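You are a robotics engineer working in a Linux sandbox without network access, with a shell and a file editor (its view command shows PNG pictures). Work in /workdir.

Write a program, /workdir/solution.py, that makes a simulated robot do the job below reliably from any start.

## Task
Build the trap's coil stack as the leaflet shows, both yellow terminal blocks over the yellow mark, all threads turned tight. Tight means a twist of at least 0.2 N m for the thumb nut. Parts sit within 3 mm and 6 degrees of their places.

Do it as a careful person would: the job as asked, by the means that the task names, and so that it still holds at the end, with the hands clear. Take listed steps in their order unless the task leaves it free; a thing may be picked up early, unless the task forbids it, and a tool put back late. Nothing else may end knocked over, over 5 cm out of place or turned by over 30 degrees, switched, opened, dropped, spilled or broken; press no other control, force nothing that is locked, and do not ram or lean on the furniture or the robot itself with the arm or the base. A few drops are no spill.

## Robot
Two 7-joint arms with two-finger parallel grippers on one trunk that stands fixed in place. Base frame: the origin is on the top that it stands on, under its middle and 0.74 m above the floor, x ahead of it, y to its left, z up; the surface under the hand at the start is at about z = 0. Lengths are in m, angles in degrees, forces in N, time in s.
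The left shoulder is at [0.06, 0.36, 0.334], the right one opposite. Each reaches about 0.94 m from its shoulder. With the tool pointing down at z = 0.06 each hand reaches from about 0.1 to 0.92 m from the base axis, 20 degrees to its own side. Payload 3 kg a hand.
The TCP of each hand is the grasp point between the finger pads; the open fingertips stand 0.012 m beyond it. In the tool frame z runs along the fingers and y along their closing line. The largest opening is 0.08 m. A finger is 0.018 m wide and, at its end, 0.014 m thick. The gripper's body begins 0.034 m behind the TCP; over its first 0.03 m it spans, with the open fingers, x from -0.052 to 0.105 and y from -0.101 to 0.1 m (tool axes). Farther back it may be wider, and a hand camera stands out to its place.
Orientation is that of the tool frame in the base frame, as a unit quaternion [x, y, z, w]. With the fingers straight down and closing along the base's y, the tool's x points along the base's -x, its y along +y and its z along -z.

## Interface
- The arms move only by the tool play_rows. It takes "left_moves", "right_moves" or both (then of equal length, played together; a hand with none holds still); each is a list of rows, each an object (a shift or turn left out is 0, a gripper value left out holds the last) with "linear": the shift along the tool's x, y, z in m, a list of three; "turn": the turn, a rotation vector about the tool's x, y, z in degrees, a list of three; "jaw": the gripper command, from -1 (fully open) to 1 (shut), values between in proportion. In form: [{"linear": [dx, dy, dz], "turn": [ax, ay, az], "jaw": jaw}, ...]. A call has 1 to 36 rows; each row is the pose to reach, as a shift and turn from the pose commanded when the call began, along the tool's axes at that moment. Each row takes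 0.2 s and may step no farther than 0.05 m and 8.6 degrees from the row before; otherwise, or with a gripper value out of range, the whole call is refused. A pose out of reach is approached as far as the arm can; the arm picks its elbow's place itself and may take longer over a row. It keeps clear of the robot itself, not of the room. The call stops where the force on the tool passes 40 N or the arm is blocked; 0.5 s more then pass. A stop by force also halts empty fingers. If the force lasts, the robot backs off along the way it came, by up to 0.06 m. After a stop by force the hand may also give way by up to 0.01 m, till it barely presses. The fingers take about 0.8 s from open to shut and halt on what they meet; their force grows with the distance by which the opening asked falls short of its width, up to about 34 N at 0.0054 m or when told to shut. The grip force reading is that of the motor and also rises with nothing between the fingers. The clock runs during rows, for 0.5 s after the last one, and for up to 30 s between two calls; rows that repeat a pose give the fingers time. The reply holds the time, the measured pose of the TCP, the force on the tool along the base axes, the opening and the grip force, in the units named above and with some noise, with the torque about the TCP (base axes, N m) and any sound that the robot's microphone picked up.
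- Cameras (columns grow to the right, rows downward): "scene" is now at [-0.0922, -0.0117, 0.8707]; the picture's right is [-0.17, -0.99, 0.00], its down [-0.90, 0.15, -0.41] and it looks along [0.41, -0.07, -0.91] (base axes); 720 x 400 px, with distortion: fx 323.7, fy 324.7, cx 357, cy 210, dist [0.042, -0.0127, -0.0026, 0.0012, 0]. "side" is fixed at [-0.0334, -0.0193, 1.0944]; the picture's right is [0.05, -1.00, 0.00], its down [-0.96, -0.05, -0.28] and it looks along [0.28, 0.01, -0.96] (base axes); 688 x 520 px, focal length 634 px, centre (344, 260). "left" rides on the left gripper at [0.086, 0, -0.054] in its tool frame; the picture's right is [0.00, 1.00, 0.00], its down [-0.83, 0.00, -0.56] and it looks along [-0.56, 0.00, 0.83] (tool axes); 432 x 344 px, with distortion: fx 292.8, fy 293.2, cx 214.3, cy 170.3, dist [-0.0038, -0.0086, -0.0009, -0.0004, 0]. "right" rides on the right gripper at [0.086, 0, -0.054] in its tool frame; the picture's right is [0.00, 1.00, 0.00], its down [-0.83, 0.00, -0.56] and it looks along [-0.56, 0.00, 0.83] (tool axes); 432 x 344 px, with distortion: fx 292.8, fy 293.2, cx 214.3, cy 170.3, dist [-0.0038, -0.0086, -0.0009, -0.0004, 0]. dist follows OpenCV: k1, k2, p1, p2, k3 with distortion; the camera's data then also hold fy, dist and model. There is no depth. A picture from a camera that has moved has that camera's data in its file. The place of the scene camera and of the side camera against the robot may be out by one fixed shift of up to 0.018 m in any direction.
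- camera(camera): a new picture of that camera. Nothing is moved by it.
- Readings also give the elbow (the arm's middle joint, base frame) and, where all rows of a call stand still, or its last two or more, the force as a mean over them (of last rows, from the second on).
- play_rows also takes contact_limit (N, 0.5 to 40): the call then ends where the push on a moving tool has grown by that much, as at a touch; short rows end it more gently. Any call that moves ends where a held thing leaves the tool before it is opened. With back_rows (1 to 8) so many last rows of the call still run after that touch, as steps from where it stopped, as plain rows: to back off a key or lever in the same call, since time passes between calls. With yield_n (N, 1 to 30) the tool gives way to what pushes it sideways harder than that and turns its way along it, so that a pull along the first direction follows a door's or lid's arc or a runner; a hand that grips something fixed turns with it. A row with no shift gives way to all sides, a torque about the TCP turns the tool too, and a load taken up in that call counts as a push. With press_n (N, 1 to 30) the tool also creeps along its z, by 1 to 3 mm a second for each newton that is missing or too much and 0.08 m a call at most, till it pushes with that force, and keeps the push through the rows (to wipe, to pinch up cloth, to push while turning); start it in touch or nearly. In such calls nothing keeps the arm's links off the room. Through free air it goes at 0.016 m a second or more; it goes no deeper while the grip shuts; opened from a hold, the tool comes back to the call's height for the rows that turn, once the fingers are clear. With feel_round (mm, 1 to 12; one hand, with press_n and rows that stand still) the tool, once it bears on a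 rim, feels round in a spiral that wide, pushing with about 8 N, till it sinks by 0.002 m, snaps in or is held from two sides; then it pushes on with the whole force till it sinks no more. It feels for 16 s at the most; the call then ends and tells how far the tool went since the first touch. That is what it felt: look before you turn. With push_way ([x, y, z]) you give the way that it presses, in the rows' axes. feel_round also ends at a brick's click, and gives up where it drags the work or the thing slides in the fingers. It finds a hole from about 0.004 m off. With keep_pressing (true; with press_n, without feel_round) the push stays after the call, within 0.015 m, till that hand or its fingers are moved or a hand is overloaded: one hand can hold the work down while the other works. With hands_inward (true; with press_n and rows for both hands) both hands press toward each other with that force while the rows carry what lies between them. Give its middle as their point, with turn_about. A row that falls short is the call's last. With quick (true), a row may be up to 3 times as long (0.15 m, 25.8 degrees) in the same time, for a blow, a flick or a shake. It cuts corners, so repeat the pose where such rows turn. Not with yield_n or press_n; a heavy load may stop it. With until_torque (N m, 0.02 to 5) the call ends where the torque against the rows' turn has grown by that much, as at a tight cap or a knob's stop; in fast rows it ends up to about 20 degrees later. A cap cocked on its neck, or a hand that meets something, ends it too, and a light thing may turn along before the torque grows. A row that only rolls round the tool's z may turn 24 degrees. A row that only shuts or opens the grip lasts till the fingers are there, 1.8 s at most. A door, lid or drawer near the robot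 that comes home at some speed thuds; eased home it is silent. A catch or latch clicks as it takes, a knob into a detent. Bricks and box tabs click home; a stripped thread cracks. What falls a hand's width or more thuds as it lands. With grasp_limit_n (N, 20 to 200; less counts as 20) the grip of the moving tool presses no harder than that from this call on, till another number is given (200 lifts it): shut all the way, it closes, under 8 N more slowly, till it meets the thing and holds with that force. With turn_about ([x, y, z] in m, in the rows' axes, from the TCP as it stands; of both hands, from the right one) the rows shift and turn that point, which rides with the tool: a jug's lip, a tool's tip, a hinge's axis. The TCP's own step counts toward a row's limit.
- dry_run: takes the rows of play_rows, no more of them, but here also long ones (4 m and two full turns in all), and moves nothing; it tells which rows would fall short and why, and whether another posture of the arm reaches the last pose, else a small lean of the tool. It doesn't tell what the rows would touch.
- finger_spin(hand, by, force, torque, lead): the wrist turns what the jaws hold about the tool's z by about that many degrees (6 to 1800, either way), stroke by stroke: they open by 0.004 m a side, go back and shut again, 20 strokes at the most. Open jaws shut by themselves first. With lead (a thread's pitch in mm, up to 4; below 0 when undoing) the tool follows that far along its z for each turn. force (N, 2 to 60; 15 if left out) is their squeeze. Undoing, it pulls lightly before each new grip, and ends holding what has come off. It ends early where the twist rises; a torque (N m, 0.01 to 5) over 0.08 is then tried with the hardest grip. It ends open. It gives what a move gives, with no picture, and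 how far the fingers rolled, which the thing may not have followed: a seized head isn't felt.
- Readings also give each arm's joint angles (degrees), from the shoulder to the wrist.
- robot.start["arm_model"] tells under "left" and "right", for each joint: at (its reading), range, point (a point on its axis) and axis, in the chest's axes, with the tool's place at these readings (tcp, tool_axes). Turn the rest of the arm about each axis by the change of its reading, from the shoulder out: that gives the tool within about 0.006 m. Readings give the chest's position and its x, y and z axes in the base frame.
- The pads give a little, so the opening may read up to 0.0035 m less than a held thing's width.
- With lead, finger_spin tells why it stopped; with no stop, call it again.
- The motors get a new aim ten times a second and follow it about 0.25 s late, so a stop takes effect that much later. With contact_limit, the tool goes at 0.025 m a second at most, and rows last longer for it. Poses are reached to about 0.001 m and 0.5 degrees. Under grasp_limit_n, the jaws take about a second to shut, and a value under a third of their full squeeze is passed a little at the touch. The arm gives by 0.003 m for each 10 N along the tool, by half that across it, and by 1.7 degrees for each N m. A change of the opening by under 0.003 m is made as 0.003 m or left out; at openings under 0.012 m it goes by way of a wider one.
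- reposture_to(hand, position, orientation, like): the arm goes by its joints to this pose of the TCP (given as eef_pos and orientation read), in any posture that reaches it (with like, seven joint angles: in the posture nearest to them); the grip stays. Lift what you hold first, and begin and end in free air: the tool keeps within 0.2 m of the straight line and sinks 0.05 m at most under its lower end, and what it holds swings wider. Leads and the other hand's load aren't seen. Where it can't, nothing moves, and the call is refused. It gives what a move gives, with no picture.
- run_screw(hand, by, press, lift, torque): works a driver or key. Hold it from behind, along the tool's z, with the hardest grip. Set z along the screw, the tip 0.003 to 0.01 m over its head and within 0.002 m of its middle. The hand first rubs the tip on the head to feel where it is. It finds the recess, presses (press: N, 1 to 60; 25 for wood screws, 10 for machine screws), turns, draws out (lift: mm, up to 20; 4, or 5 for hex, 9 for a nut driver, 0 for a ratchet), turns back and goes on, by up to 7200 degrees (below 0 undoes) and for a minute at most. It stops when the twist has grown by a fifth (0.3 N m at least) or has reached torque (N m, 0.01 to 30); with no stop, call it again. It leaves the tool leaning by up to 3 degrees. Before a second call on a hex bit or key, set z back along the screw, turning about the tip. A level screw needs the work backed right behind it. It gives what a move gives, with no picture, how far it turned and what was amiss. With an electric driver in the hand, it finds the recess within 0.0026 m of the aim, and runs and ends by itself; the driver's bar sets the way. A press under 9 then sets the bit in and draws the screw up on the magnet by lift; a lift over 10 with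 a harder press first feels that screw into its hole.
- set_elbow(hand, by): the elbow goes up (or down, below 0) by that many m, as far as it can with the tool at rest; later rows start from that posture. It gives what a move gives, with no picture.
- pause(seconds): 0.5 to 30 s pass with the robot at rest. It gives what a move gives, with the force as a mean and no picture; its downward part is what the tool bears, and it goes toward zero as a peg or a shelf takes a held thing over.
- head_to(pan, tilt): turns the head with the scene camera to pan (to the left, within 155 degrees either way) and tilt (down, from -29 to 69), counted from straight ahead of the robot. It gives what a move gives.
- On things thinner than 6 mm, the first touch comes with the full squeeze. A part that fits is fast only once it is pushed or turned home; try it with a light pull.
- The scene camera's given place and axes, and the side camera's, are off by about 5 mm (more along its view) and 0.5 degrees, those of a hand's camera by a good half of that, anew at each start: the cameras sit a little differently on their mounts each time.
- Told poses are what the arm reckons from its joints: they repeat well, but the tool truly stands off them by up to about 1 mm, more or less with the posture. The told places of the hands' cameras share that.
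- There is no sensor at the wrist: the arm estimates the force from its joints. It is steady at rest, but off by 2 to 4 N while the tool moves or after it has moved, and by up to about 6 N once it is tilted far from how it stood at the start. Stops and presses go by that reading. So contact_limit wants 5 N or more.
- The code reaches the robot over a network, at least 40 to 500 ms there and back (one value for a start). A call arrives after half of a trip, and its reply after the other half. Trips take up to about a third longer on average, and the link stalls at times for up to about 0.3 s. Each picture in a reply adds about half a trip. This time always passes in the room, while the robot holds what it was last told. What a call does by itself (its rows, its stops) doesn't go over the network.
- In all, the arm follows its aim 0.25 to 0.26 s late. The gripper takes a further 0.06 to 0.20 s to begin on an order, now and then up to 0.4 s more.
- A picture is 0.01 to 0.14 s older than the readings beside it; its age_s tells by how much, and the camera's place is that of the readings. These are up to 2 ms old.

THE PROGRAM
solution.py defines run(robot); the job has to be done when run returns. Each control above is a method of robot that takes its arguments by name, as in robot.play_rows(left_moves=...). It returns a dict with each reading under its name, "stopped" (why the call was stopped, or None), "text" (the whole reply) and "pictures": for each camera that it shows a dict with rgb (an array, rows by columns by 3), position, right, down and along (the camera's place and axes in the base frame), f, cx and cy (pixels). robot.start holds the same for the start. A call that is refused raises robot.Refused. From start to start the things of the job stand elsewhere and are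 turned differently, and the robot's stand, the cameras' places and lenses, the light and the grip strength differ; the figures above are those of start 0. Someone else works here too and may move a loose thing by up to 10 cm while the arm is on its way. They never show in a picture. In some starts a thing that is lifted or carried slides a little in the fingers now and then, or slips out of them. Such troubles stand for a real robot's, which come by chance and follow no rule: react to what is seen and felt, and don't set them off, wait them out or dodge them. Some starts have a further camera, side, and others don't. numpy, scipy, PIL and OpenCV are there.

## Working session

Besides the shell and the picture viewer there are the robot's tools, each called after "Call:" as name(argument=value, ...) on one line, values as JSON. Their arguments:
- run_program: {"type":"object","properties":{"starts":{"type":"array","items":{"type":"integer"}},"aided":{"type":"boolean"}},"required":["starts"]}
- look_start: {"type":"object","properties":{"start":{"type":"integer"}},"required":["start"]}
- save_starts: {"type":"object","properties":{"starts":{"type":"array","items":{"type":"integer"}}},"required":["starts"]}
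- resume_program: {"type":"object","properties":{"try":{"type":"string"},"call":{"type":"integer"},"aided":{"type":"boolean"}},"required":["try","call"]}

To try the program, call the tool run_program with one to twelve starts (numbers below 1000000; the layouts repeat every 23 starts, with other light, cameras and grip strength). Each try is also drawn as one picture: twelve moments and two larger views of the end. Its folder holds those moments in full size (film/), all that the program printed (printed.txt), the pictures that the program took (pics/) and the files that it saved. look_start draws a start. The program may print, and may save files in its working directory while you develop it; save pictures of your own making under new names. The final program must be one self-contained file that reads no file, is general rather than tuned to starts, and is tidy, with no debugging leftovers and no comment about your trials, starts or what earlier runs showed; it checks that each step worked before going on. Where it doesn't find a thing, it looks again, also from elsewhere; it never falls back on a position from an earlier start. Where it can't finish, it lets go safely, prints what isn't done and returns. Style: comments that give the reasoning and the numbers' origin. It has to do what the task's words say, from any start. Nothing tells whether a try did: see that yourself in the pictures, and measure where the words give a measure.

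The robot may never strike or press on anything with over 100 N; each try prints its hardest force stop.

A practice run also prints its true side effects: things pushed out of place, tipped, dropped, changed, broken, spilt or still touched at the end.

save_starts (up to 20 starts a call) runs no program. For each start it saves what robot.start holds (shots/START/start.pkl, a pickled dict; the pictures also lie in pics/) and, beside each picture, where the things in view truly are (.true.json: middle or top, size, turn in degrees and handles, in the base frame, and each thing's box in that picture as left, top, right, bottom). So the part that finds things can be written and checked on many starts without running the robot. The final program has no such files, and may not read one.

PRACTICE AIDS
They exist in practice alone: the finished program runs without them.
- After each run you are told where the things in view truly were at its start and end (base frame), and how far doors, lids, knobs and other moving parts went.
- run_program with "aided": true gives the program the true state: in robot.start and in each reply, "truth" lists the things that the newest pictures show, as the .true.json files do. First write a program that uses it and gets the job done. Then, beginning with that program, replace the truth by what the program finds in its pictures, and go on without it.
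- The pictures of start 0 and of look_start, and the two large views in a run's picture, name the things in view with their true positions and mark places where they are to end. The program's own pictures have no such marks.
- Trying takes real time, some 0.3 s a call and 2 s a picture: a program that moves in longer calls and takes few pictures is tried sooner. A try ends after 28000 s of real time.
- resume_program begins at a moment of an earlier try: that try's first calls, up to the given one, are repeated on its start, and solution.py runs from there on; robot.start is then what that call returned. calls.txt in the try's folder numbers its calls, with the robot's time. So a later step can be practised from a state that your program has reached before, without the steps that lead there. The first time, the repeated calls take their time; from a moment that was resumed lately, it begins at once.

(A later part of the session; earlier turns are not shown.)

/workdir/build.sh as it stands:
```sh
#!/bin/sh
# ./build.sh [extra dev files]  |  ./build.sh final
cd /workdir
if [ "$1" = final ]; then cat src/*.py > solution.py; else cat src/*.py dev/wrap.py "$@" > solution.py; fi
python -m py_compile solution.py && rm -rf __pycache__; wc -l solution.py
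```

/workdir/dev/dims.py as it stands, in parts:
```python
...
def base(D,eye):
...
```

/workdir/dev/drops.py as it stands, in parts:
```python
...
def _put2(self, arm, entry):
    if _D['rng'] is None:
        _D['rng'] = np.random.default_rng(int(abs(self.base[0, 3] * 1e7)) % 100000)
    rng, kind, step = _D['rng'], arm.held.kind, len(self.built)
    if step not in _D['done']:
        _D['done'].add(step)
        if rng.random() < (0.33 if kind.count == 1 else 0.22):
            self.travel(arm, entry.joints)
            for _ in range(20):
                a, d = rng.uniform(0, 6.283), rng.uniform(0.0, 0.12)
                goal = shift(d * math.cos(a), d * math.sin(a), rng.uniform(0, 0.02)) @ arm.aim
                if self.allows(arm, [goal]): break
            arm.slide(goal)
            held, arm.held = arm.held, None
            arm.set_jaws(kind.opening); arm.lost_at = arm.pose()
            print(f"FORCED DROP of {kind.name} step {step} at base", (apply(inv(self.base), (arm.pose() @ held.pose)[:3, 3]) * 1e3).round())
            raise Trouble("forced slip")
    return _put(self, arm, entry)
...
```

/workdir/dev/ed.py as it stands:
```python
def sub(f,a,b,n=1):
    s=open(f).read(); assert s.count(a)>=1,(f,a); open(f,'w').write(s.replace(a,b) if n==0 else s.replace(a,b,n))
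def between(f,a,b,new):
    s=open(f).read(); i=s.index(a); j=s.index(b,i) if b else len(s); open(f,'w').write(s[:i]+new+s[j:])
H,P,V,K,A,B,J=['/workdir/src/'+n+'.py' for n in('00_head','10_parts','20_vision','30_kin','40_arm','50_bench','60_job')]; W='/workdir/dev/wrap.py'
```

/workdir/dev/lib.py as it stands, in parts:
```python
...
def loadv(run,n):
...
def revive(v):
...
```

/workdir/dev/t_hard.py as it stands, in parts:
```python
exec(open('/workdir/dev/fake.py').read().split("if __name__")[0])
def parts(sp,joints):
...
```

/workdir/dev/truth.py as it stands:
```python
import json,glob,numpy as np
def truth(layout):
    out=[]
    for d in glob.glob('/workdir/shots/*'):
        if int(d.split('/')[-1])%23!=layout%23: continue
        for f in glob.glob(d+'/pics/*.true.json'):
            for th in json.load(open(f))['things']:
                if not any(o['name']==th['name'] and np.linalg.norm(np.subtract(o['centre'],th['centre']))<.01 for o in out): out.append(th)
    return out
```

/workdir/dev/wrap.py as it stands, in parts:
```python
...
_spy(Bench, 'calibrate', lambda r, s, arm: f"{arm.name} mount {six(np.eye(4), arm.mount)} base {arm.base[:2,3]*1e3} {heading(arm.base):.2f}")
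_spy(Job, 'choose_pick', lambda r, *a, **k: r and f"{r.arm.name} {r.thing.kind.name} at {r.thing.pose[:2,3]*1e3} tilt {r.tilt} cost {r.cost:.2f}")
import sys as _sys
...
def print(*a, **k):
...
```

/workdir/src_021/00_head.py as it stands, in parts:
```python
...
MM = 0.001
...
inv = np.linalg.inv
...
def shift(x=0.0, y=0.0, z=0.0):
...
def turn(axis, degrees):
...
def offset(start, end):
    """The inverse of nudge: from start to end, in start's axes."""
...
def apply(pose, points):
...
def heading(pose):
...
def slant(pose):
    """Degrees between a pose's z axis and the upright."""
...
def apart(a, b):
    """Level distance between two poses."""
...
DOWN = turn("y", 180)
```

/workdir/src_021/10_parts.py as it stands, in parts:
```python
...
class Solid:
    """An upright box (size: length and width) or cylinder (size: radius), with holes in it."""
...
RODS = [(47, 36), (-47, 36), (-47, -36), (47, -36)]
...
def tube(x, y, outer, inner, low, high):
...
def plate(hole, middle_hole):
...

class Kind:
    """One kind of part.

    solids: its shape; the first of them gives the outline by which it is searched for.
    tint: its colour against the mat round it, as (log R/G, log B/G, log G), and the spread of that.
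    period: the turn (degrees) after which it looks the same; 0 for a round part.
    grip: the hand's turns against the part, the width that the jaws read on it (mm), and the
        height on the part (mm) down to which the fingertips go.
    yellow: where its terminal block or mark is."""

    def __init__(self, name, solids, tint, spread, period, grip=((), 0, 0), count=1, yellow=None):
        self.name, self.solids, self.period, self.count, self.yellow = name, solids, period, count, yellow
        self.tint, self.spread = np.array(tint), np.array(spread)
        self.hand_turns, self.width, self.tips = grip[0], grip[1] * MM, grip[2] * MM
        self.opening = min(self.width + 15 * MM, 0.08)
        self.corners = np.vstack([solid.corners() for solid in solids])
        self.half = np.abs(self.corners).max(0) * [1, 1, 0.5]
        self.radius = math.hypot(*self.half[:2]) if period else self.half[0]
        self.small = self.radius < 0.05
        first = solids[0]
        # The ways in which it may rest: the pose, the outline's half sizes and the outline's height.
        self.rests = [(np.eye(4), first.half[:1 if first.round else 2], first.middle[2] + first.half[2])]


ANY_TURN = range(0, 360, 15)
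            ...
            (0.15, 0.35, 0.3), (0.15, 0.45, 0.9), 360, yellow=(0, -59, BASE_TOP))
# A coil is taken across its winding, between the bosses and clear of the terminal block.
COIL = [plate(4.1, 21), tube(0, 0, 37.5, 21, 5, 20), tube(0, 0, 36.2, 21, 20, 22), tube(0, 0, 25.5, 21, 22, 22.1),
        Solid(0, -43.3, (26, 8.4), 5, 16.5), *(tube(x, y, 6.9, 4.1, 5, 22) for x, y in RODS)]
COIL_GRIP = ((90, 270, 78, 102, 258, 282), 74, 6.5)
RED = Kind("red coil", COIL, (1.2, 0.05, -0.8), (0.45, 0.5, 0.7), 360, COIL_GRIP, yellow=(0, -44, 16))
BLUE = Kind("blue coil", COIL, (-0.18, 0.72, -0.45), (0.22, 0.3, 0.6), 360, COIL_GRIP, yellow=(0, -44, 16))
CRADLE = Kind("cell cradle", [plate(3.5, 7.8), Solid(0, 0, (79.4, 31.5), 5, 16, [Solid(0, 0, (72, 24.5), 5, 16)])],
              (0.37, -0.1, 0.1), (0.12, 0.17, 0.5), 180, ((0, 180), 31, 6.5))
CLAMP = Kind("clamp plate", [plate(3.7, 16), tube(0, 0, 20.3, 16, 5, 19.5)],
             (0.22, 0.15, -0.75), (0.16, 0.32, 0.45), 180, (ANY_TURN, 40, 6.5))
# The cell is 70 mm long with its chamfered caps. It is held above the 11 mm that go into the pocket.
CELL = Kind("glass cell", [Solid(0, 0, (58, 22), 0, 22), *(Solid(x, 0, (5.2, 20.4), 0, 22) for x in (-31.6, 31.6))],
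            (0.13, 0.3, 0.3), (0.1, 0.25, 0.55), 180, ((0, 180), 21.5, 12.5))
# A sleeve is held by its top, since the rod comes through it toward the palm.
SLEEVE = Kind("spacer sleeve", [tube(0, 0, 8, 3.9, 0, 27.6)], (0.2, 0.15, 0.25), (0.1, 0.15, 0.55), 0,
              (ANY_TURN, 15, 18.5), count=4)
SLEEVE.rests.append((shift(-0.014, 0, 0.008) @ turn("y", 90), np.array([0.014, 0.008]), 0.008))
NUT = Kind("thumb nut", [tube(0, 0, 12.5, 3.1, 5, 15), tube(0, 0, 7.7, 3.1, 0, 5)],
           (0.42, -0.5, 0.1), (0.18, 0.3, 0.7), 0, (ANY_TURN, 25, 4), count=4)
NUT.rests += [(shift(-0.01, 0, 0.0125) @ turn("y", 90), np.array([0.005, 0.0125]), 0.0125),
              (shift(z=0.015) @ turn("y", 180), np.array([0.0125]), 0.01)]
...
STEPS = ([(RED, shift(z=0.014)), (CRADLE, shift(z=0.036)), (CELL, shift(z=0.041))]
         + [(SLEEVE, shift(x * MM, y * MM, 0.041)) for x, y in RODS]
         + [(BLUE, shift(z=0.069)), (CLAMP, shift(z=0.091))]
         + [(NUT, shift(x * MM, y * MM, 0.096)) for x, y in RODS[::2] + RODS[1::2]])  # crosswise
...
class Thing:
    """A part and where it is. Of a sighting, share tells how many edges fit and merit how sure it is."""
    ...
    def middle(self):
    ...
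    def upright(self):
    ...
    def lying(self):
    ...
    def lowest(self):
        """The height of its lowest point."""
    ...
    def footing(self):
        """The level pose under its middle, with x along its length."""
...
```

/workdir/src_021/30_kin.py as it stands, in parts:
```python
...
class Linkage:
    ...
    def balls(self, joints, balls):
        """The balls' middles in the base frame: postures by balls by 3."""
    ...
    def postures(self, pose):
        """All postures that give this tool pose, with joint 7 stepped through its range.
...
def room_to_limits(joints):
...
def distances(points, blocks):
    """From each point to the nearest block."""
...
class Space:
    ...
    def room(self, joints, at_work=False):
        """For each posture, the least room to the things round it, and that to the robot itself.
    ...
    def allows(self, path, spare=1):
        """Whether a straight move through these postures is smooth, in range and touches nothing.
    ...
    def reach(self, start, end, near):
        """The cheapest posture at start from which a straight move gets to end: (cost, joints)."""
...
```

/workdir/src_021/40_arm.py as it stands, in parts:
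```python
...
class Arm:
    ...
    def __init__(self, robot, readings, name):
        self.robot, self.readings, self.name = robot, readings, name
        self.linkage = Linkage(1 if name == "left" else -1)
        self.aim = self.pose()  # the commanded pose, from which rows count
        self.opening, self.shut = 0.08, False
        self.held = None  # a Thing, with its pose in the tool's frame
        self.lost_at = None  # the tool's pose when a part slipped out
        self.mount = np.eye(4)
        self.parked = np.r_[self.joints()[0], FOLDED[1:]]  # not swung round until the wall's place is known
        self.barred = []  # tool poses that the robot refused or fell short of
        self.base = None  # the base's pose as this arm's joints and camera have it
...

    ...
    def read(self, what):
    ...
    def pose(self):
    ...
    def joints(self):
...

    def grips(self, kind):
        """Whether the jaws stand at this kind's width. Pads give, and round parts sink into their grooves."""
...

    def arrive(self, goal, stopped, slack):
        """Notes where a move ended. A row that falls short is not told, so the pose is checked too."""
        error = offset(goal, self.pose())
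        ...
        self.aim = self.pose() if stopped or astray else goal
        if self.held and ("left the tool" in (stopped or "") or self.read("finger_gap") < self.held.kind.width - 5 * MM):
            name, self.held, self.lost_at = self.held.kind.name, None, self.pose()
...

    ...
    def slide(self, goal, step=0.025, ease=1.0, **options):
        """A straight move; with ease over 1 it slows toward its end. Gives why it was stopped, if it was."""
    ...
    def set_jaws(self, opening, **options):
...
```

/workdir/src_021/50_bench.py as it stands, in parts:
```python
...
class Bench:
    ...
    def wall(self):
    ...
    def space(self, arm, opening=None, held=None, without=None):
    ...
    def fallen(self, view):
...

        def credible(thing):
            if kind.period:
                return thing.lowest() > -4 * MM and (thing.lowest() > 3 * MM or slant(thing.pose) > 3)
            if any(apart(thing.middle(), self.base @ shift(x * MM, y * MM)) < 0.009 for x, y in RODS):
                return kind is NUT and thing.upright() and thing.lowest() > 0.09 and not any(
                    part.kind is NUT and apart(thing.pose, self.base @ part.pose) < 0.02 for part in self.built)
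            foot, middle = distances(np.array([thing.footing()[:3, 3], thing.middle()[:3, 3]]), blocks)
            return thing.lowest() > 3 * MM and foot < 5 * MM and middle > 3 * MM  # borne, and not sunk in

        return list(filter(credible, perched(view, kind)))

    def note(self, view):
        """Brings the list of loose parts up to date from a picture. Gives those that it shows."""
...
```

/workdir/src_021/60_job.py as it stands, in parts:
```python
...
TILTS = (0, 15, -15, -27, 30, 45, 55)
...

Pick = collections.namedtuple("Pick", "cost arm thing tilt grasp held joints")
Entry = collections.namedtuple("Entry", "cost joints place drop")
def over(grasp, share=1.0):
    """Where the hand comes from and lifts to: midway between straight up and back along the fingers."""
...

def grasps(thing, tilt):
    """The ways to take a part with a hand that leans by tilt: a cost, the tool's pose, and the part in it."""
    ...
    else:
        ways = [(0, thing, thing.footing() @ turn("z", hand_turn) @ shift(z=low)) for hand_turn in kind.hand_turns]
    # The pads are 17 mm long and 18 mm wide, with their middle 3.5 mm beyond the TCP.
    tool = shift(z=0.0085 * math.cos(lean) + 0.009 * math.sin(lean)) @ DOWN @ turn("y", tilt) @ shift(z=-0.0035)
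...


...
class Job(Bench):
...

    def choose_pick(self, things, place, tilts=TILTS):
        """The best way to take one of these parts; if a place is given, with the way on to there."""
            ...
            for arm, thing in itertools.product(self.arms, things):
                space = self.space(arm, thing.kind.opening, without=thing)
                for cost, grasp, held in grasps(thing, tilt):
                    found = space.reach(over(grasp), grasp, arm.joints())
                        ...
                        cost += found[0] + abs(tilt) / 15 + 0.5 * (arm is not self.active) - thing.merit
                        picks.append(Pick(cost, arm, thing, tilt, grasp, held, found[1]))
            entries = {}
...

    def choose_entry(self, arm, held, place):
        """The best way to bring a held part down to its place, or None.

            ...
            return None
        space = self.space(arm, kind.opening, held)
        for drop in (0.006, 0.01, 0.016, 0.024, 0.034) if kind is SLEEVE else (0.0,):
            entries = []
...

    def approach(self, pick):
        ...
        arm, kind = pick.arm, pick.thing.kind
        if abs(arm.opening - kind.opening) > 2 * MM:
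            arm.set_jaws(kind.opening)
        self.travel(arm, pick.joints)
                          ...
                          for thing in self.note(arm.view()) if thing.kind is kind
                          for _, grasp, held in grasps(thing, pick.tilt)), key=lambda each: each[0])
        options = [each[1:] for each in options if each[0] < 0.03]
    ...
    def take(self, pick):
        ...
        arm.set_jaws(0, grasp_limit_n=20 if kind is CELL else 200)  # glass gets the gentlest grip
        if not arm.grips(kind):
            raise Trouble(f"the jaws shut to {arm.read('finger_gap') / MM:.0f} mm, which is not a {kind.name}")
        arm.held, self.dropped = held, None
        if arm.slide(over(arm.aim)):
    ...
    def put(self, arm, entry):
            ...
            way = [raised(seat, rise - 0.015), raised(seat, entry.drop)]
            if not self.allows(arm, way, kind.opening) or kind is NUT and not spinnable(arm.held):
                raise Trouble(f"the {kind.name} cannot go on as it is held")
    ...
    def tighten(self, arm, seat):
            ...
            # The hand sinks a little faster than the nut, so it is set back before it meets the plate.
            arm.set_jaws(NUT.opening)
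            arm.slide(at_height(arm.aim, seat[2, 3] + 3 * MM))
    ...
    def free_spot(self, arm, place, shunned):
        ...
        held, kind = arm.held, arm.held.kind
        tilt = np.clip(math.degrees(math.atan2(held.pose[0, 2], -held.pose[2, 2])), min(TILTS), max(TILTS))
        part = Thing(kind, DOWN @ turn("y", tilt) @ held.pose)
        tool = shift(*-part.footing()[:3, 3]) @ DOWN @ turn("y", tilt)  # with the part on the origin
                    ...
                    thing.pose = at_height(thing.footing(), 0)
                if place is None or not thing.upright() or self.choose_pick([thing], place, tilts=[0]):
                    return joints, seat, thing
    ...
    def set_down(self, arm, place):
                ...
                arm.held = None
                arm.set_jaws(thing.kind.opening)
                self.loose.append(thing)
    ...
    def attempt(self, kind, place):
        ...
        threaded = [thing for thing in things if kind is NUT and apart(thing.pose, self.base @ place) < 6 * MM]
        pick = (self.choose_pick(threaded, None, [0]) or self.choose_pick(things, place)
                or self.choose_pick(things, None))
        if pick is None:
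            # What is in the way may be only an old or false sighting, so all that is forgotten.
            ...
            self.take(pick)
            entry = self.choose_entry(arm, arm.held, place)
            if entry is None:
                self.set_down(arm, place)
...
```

```bash
cd /workdir; cat > /tmp/e.py <<'E'
exec(open('/workdir/dev/ed.py').read())
sub(P,'''class Kind:
''','''class Grip:
    """A way to take a part: the hand's turns against it, the width that the jaws read on it, the
    place on it to which the fingertips go, and the most that the hand may lean."""

    def __init__(self, turns, width, tips, lean=90):
        self.turns, self.width, self.tips, self.lean = turns, width * MM, np.array(tips) * MM, lean
        self.opening = min(self.width + 15 * MM, 0.08)


class Kind:
''')
between(P,'''    grip: the hand's turns''','''        self.corners =''','''    grip: how it is taken to be put on.
    spare: a grip across that one, to move it from close beside the stack (a round part: when lying).
    yellow: where its terminal block or mark is."""

    def __init__(self, name, solids, tint, spread, period, grip=None, spare=None, count=1, yellow=None):
        self.name, self.solids, self.period, self.count, self.yellow = name, solids, period, count, yellow
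        self.tint, self.spread, self.grip, self.spare = np.array(tint), np.array(spread), grip, spare
''')
between(P,'''# A coil is taken''','''SLEEVE.rests.append''','''COIL = [plate(4.1, 21), tube(0, 0, 37.5, 21, 5, 20), tube(0, 0, 36.2, 21, 20, 22), tube(0, 0, 25.5, 21, 22, 22.1),
        Solid(0, -43.3, (26, 8.4), 5, 16.5), *(tube(x, y, 6.9, 4.1, 5, 22) for x, y in RODS)]
# A coil is taken across its winding, between the bosses and clear of the terminal block; or by the winding's wall.
COIL_GRIPS = Grip((90, 270, 78, 102, 258, 282), 74, (0, 0, 6.5)), Grip((0, 180), 17, (0, 28.5, 8), 15)
RED = Kind("red coil", COIL, (1.2, 0.05, -0.8), (0.45, 0.5, 0.7), 360, *COIL_GRIPS, yellow=(0, -44, 16))
BLUE = Kind("blue coil", COIL, (-0.18, 0.72, -0.45), (0.22, 0.3, 0.6), 360, *COIL_GRIPS, yellow=(0, -44, 16))
CRADLE = Kind("cell cradle", [plate(3.5, 7.8), Solid(0, 0, (79.4, 31.5), 5, 16, [Solid(0, 0, (72, 24.5), 5, 16)])],
              (0.37, -0.1, 0.1), (0.12, 0.17, 0.5), 180,
              Grip((0, 180), 31, (0, 0, 6.5)), Grip((90, 270), 3.5, (37.9, 0, 7), 0))
CLAMP = Kind("clamp plate", [plate(3.7, 16), tube(0, 0, 20.3, 16, 5, 19.5)],
             (0.22, 0.15, -0.75), (0.16, 0.32, 0.45), 180, Grip(ANY_TURN, 40, (0, 0, 6.5)))
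# The cell is 70 mm long with its chamfered caps. It is held above the 11 mm that go into the pocket.
CELL = Kind("glass cell", [Solid(0, 0, (58, 22), 0, 22), *(Solid(x, 0, (5.2, 20.4), 0, 22) for x in (-31.6, 31.6))],
            (0.13, 0.3, 0.3), (0.1, 0.25, 0.55), 180, Grip((0, 180), 21.5, (0, 0, 12.5)), Grip((90, 270), 69, (0, 0, 5)))
# A sleeve is held by its top, since the rod comes through it toward the palm.
SLEEVE = Kind("spacer sleeve", [tube(0, 0, 8, 3.9, 0, 27.6)], (0.2, 0.15, 0.25), (0.1, 0.15, 0.55), 0,
              Grip(ANY_TURN, 15, (0, 0, 18.5)), Grip((90, 270), 27, (0, 0, 2.5)), count=4)
''')
sub(P,'''(ANY_TURN, 25, 4), count=4)''','''Grip(ANY_TURN, 25, (0, 0, 4)), Grip((90, 270), 14, (0, 0, 4)),
           count=4)''')
sub(P,'''NUT = Kind("thumb nut", [tube(0, 0, 12.5, 3.1, 5, 15), tube(0, 0, 7.7, 3.1, 0, 5)],
           (0.42, -0.5, 0.1), (0.18, 0.3, 0.7), 0, Grip(ANY_TURN, 25, (0, 0, 4)), Grip((90, 270), 14, (0, 0, 4)),
           count=4)''','''NUT = Kind("thumb nut", [tube(0, 0, 12.5, 3.1, 5, 15), tube(0, 0, 7.7, 3.1, 0, 5)], (0.42, -0.5, 0.1), (0.18, 0.3, 0.7),
           0, Grip(ANY_TURN, 25, (0, 0, 4)), Grip((90, 270), 14, (0, 0, 4)), count=4)''')
sub(A,'''        self.held = None  # a Thing, with its pose in the tool's frame
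''','''        self.held = self.grip = None  # a Thing, with its pose in the tool's frame, and how it was taken
''')
between(A,'    def grips(','    def arrive(','')
sub(A,'''        if self.held and ("left the tool" in (stopped or "") or self.read("finger_gap") < self.held.kind.width - 5 * MM):''',
'''        if self.held and ("left the tool" in (stopped or "") or self.read("finger_gap") < 0.7 * self.grip.width - 1 * MM):''')
sub(A,"0.7 * self.grip.width - 1 * MM","self.grip.width - 5 * MM")
sub(J,'"cost arm thing tilt grasp held joints"','"cost arm thing grip tilt grasp held joints"')
between(J,'def grasps(','    # The pads are 17 mm','''def grasps(thing, grip, tilt):
    """The ways to take a part with a hand that leans by tilt: a cost, the tool's pose, and the part in it."""
    kind, lean, low = thing.kind, math.radians(abs(tilt)), 2.5 * MM
    if grip is kind.spare:
        usable = abs(tilt) <= grip.lean and (thing.upright() if kind.period else thing.lying())
        underside = thing.pose if kind.period else thing.footing()
        ways = [(0, thing, underside @ turn("z", end) @ shift(*grip.tips) @ turn("z", hand_turn))
                for end in range(0, 360, kind.period or 360) for hand_turn in grip.turns if usable]
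    elif thing.upright():
        # Hard by a column, a small part can only be had with the fingertips, which stop short of it.
        depths = [(0, grip.tips[2])] + ([(4 * MM, low), (8 * MM, low)] if tilt == max(TILTS) and kind.small else [])
        ways = [(short / 0.005, thing, thing.pose @ turn("z", hand_turn) @ shift(short, 0, tips))
                for hand_turn in grip.turns for short, tips in depths]
    elif tilt < 45:  # a toppled part is righted by taking it with one lean and setting it down with the other
        ways = []
    elif thing.lying():  # by the end that is to come up, which for a sleeve is either
        ends = [Thing(kind, thing.middle() @ turn("x", end) @ shift(z=-kind.half[2])) for end in (0, 180)]
        ways = [(0, end, end.footing() @ shift(0.006, 0, low)) for end in ends[:1 if kind is NUT else 2]]
    else:
        ways = [(0, thing, thing.footing() @ turn("z", hand_turn) @ shift(z=low)) for hand_turn in grip.turns]
''')
sub(J,"def choose_pick(self, things, place, tilts=TILTS):","def choose_pick(self, things, grip, place=None, tilts=TILTS):")
sub(J,"self.space(arm, thing.kind.opening, without=thing)","self.space(arm, grip.opening, without=thing)")
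sub(J,"in grasps(thing, tilt):","in grasps(thing, grip, tilt):")
sub(J,"Pick(cost, arm, thing, tilt,","Pick(cost, arm, thing, grip, tilt,")
sub(J,'''        space = self.space(arm, kind.opening, held)
        for drop''','''        space = self.space(arm, kind.grip.opening, held)
        for drop''')
sub(J,'''        if abs(arm.opening - kind.opening) > 2 * MM:
            arm.set_jaws(kind.opening)''','''        if abs(arm.opening - pick.grip.opening) > 2 * MM:
            arm.set_jaws(pick.grip.opening)''')
sub(J,"grasps(thing, pick.tilt))","grasps(thing, pick.grip, pick.tilt))")
sub(J,'''        if not arm.grips(kind):
''','''        # The pads give, and round parts sink into their grooves.
        if abs(arm.read("finger_gap") - pick.grip.width) > 2.5 * MM or arm.read("finger_force") < 8:
''')
sub(J,"arm.held, self.dropped = held, None","arm.held, arm.grip, self.dropped = held, pick.grip, None")
sub(J,"self.allows(arm, way, kind.opening)","self.allows(arm, way, kind.grip.opening)")
sub(J,"        arm.set_jaws(kind.opening)\n        arm.slide(at_height","        arm.set_jaws(kind.grip.opening)\n        arm.slide(at_height")
sub(J,"NUT.opening","NUT.grip.opening")
sub(J,"        space = self.space(arm, kind.opening, held)\n        spots","        space = self.space(arm, arm.grip.opening, held)\n        spots")
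sub(J,"arm.set_jaws(thing.kind.opening)","arm.set_jaws(arm.grip.opening)")
sub(J,'''        tilt = np.clip(math.degrees(math.atan2(held.pose[0, 2], -held.pose[2, 2])), min(TILTS), max(TILTS))
''','''        tilt = min(range(min(TILTS), max(TILTS) + 1),
                   key=lambda each: slant(DOWN @ turn("y", each) @ held.pose) + abs(each) / 10)
''')
sub(J,"self.choose_pick([thing], place, tilts=[0])","self.choose_pick([thing], kind.grip, place, [0])")
sub(J,'''        pick = (self.choose_pick(threaded, None, [0]) or self.choose_pick(things, place)
                or self.choose_pick(things, None))
''','''        # What cannot be taken so that it goes straight on is first moved to free table.
        pick = (self.choose_pick(threaded, kind.grip, tilts=[0]) or self.choose_pick(things, kind.grip, place)
                or self.choose_pick(things, kind.grip) or kind.spare and self.choose_pick(things, kind.spare))
''')
sub(J,'''            entry = self.choose_entry(arm, arm.held, place)
            if entry is None:''','''            entry = self.choose_entry(arm, arm.held, place) if pick.grip is kind.grip else None
            if entry is None:''')
sub('/workdir/dev/drops.py','kind.opening','kind.grip.opening')
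sub(W,"tilt {r.tilt} cost","tilt {r.tilt} {'SPARE' if r.grip is r.thing.kind.spare else ''} cost")
E
python /tmp/e.py; grep -n "choose_pick\|\.opening\|grasps(" dev/fake.py dev/wrap.py | cut -c1-170; cat > dev/t_spare.py <<'E'
exec(open('lib.py').read())
for r,n in (('021_start8',70),('021_start10',147),('021_start13',260)):
    v=loadv(r,n); j=revive(v); j.note(v); kind,place=STEPS[len(j.built)]
    things=[t for t in j.loose if t.kind is kind]; things=[t for t in things if t.lowest()>.003] or things
    print(r,[(apply(inv(j.base),t.middle()[:3,3])*1e3,round(slant(t.pose)),round(t.merit,2)) for t in things])
    for g in (kind.grip,kind.spare):
        t=time.time(); p=j.choose_pick(things,g); print('  ',p and (p.arm.name,p.tilt,round(p.cost,2),apply(inv(j.base),p.grasp[:3,3])*1e3),round(time.time()-t,1))
E
cd dev; python t_spare.py
```

```text
dev/fake.py:33:            p=j.choose_pick(things,place); relay=''
dev/fake.py:34:            if p is None: p=j.choose_pick(things,None); relay='RELAY'
dev/fake.py:36:            a=p.arm; a.opening=kind.opening; j.travel(a,p.joints); j.loose.remove(p.thing); a.held=p.held; e=None
dev/wrap.py:12:                arms={a.name: dict(mount=a.mount, base=a.base, aim=a.aim, opening=a.opening, held=a.held and (a.held.kind.name, a.held.pose)) for a in job.
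dev/wrap.py:51:_spy(Job, 'choose_pick', lambda r, *a, **k: r and f"{r.arm.name} {r.thing.kind.name} at {r.thing.pose[:2,3]*1e3} tilt {r.tilt} {'SPARE' if r.grip is r.thin
dev/wrap.py:53:_spy(Job, 'choose_entry', lambda r, *a: None if _sys._getframe(2).f_code.co_name == 'choose_pick' else r and f"cost {r.cost:.2f} turn {heading(r.place):.0f
021_start8 [(array([ -7.028, -60.493,  27.531]), 13, np.float64(0.51)), (array([ 41.235, -62.42 ,  62.132]), 19, np.float64(0.43))]
   None 0.7
   ('left', 15, np.float64(2.3), array([ 43.815, -63.25 ,  69.629])) 0.3
021_start10 [(array([-70.156,  40.19 ,  20.075]), 90, np.float64(0.25))]
   None 0.0
   ('left', 55, np.float64(6.91), array([-72.943,  40.861,  28.828])) 0.2
021_start13 [(array([-115.745,   11.346,   20.426]), 9, np.float64(0.3))]
   None 0.6
   ('right', 0, np.float64(0.92), array([-116.732,   39.814,   29.423])) 0.0
```

```bash
cd /workdir; cat > /tmp/e.py <<'E'
exec(open('/workdir/dev/ed.py').read())
between(B,'        def credible(thing):','        return list(filter(credible','''        def credible(thing):
            if thing.lowest() < 3 * MM:  # on the table, where a long part may lean on something
                return kind.period and thing.lowest() > -4 * MM and slant(thing.pose) > 3
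            if not kind.period and any(apart(thing.middle(), self.base @ shift(x * MM, y * MM)) < 0.009 for x, y in RODS):
                return kind is NUT and thing.upright() and thing.lowest() > 0.09 and not any(
                    part.kind is NUT and apart(thing.pose, self.base @ part.pose) < 0.02 for part in self.built)
            foot, middle = distances(np.array([thing.footing()[:3, 3], thing.middle()[:3, 3]]), blocks)
            return not kind.small or foot < 5 * MM and middle > 3 * MM  # borne, and not sunk in

''')
sub('/workdir/dev/fake.py','choose_pick(things,place)','choose_pick(things,kind.grip,place)')
sub('/workdir/dev/fake.py','choose_pick(things,None)','choose_pick(things,kind.grip)')
sub('/workdir/dev/fake.py','a.opening=kind.opening','a.opening=kind.grip.opening; a.grip=kind.grip')
# drops: aim at the ledge and the base's edge
sub('/workdir/dev/drops.py','rng.uniform(0.0, 0.12)','rng.uniform(0.06, 0.085) if kind.small else rng.uniform(0.105, 0.135)')
sub('/workdir/dev/drops.py','(0.33 if kind.count == 1 else 0.22)','(0.6 if kind.count == 1 else 0.2)')
E
python /tmp/e.py; cd dev; python t_spare.py; cd ..; ./build.sh dev/drops.py
```

```text
021_start8 [(array([ -7.028, -60.493,  27.531]), 13, np.float64(0.51))]
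   None 0.3
   None 0.4
021_start10 [(array([-70.156,  40.19 ,  20.075]), 90, np.float64(0.25))]
   None 0.1
   ('left', 55, np.float64(6.91), array([-72.943,  40.861,  28.828])) 0.2
021_start13 [(array([-115.745,   11.346,   20.426]), 9, np.float64(0.3))]
   None 0.6
   ('right', 0, np.float64(0.92), array([-116.732,   39.814,   29.423])) 0.0
1869 solution.py
```

```bash
cd /workdir/dev; cat > t_spare2.py <<'E'
exec(open('lib.py').read())
v=loadv('021_start8',70); j=revive(v); j.note(v); print(j.base[:3,3],heading(j.base))
t=[t for t in j.loose if t.kind is CELL][0]; print(offset(j.base,t.pose)*[1e3,1e3,1e3,57,57,57])
for pose in (t.pose,j.base@shift(-.007,-.0605,.014)):
  t.pose=pose
  for a in j.arms:
    sp=j.space(a,.08,without=t)
    for tilt in TILTS:
        for c,g,h in grasps(t,CELL.spare,tilt)[:2]:
            o=a.linkage.postures(g); o=o[room_to_limits(o)>3]
            if len(o):
                th,it=sp.room(o,True); k=np.minimum(th,it).argmax()
                m=a.linkage.balls(o[k:k+1],sp.hand)[0]; d=distances(m,sp.blocks)-sp.hand[:,4]
                if min(th[k],it[k])>-.012: print(a.name,tilt,len(o),round(th[k]*1e3,1),round(it[k]*1e3,1),sp.hand[d.argmin()]*[1,1e3,1e3,1e3,1e3],bool(sp.reach(over(g),g,a.joints())))
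E
python t_spare2.py
```

```text
[ 0.35 -0.15 -0.  ] -89.8434091958199
[ -6.449 -62.864  16.805  -4.788  19.377 177.673]
left 15 97 -3.0 146.6 [  6.   0. -45. -64.  30.] False
left -15 97 -3.0 146.6 [  6.   0.  45. -64.  30.] False
left -27 103 0.6 75.1 [  6.   0. -47.   2.  11.] False
left 30 126 0.6 124.9 [ 6.  0. 47.  2. 11.] False
left 45 144 0.9 97.9 [ 6.  0. 47.  2. 11.] False
left 55 140 1.1 92.5 [ 6.  0. 47.  2. 11.] False
right 15 240 -3.0 111.4 [  6.   0. -45. -64.  30.] False
right -15 241 -3.0 116.4 [  6.   0.  45. -64.  30.] False
right -27 343 0.6 85.0 [  6.   0. -47.   2.  11.] False
right 30 316 0.6 126.2 [ 6.  0. 47.  2. 11.] False
right 45 199 0.9 94.3 [ 6.  0. 47.  2. 11.] False
right 55 177 1.1 11.4 [ 6.  0. 47.  2. 11.] False
left 0 92 -6.0 58.3 [  6.   0.  45. -64.  30.] False
left 0 92 -6.0 58.3 [  6.   0. -45. -64.  30.] False
left 15 113 2.8 123.5 [  6.   0. -47.   2.  11.] True
left -15 100 2.8 78.6 [  6.   0. -47.   2.  11.] True
left -27 108 2.8 98.0 [  6.   0. -47.   2.  11.] True
left 30 132 2.8 93.7 [  6.   0. -47.   2.  11.] True
left 45 130 3.0 84.4 [  6.   0. -47.   2.  11.] True
left 55 112 3.3 75.1 [  6.   0. -47.   2.  11.] True
right 0 216 -6.0 127.8 [  6.   0.  45. -64.  30.] False
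right 0 224 -6.0 110.1 [  6.   0. -45. -64.  30.] False
right 15 283 2.8 118.0 [  6.   0. -47.   2.  11.] True
right -15 296 2.8 108.0 [  6.   0. -47.   2.  11.] True
right -27 189 2.8 77.1 [  6.   0. -47.   2.  11.] True
right 30 174 2.8 96.8 [  6.   0. -47.   2.  11.] True
right 45 161 3.0 10.2 [  6.   0. -47.   2.  11.] False
right 55 192 3.3 10.7 [  6.   0. -47.   2.  11.] False
```

```bash
cd /workdir; cat > /tmp/e.py <<'E'
exec(open('/workdir/dev/ed.py').read())
between(J,'        underside = thing.pose if','    elif thing.upright():','''        underside = thing.footing() if kind.small else thing.pose  # taken by its ends, a small part comes level
        part = Thing(kind, underside) if kind.period else thing
        ways = [(0, part, underside @ turn("z", end) @ shift(*grip.tips) @ turn("z", hand_turn))
                for end in range(0, 360, kind.period or 360) for hand_turn in grip.turns if usable]
''')
sub(P,"69, (0, 0, 5))","69, (0, 0, 8))")
sub(P,"27, (0, 0, 2.5))","27, (0, 0, 5.5))")
sub(P,"14, (0, 0, 4))","14, (0, 0, 6))")
E
python /tmp/e.py; cd dev; python t_spare.py; cd ..; ./build.sh dev/drops.py
```

```text
021_start8 [(array([ -7.028, -60.493,  27.531]), 13, np.float64(0.51))]
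   None 0.3
   ('left', 45, np.float64(6.26), array([ -7.026, -62.968,  35.62 ])) 0.4
021_start10 [(array([-70.156,  40.19 ,  20.075]), 90, np.float64(0.25))]
   None 0.1
   ('left', 45, np.float64(6.13), array([-72.562,  40.769,  32.422])) 0.2
021_start13 [(array([-115.745,   11.346,   20.426]), 9, np.float64(0.3))]
   None 0.7
   ('right', 0, np.float64(0.92), array([-116.732,   39.814,   29.423])) 0.0
1870 solution.py
```

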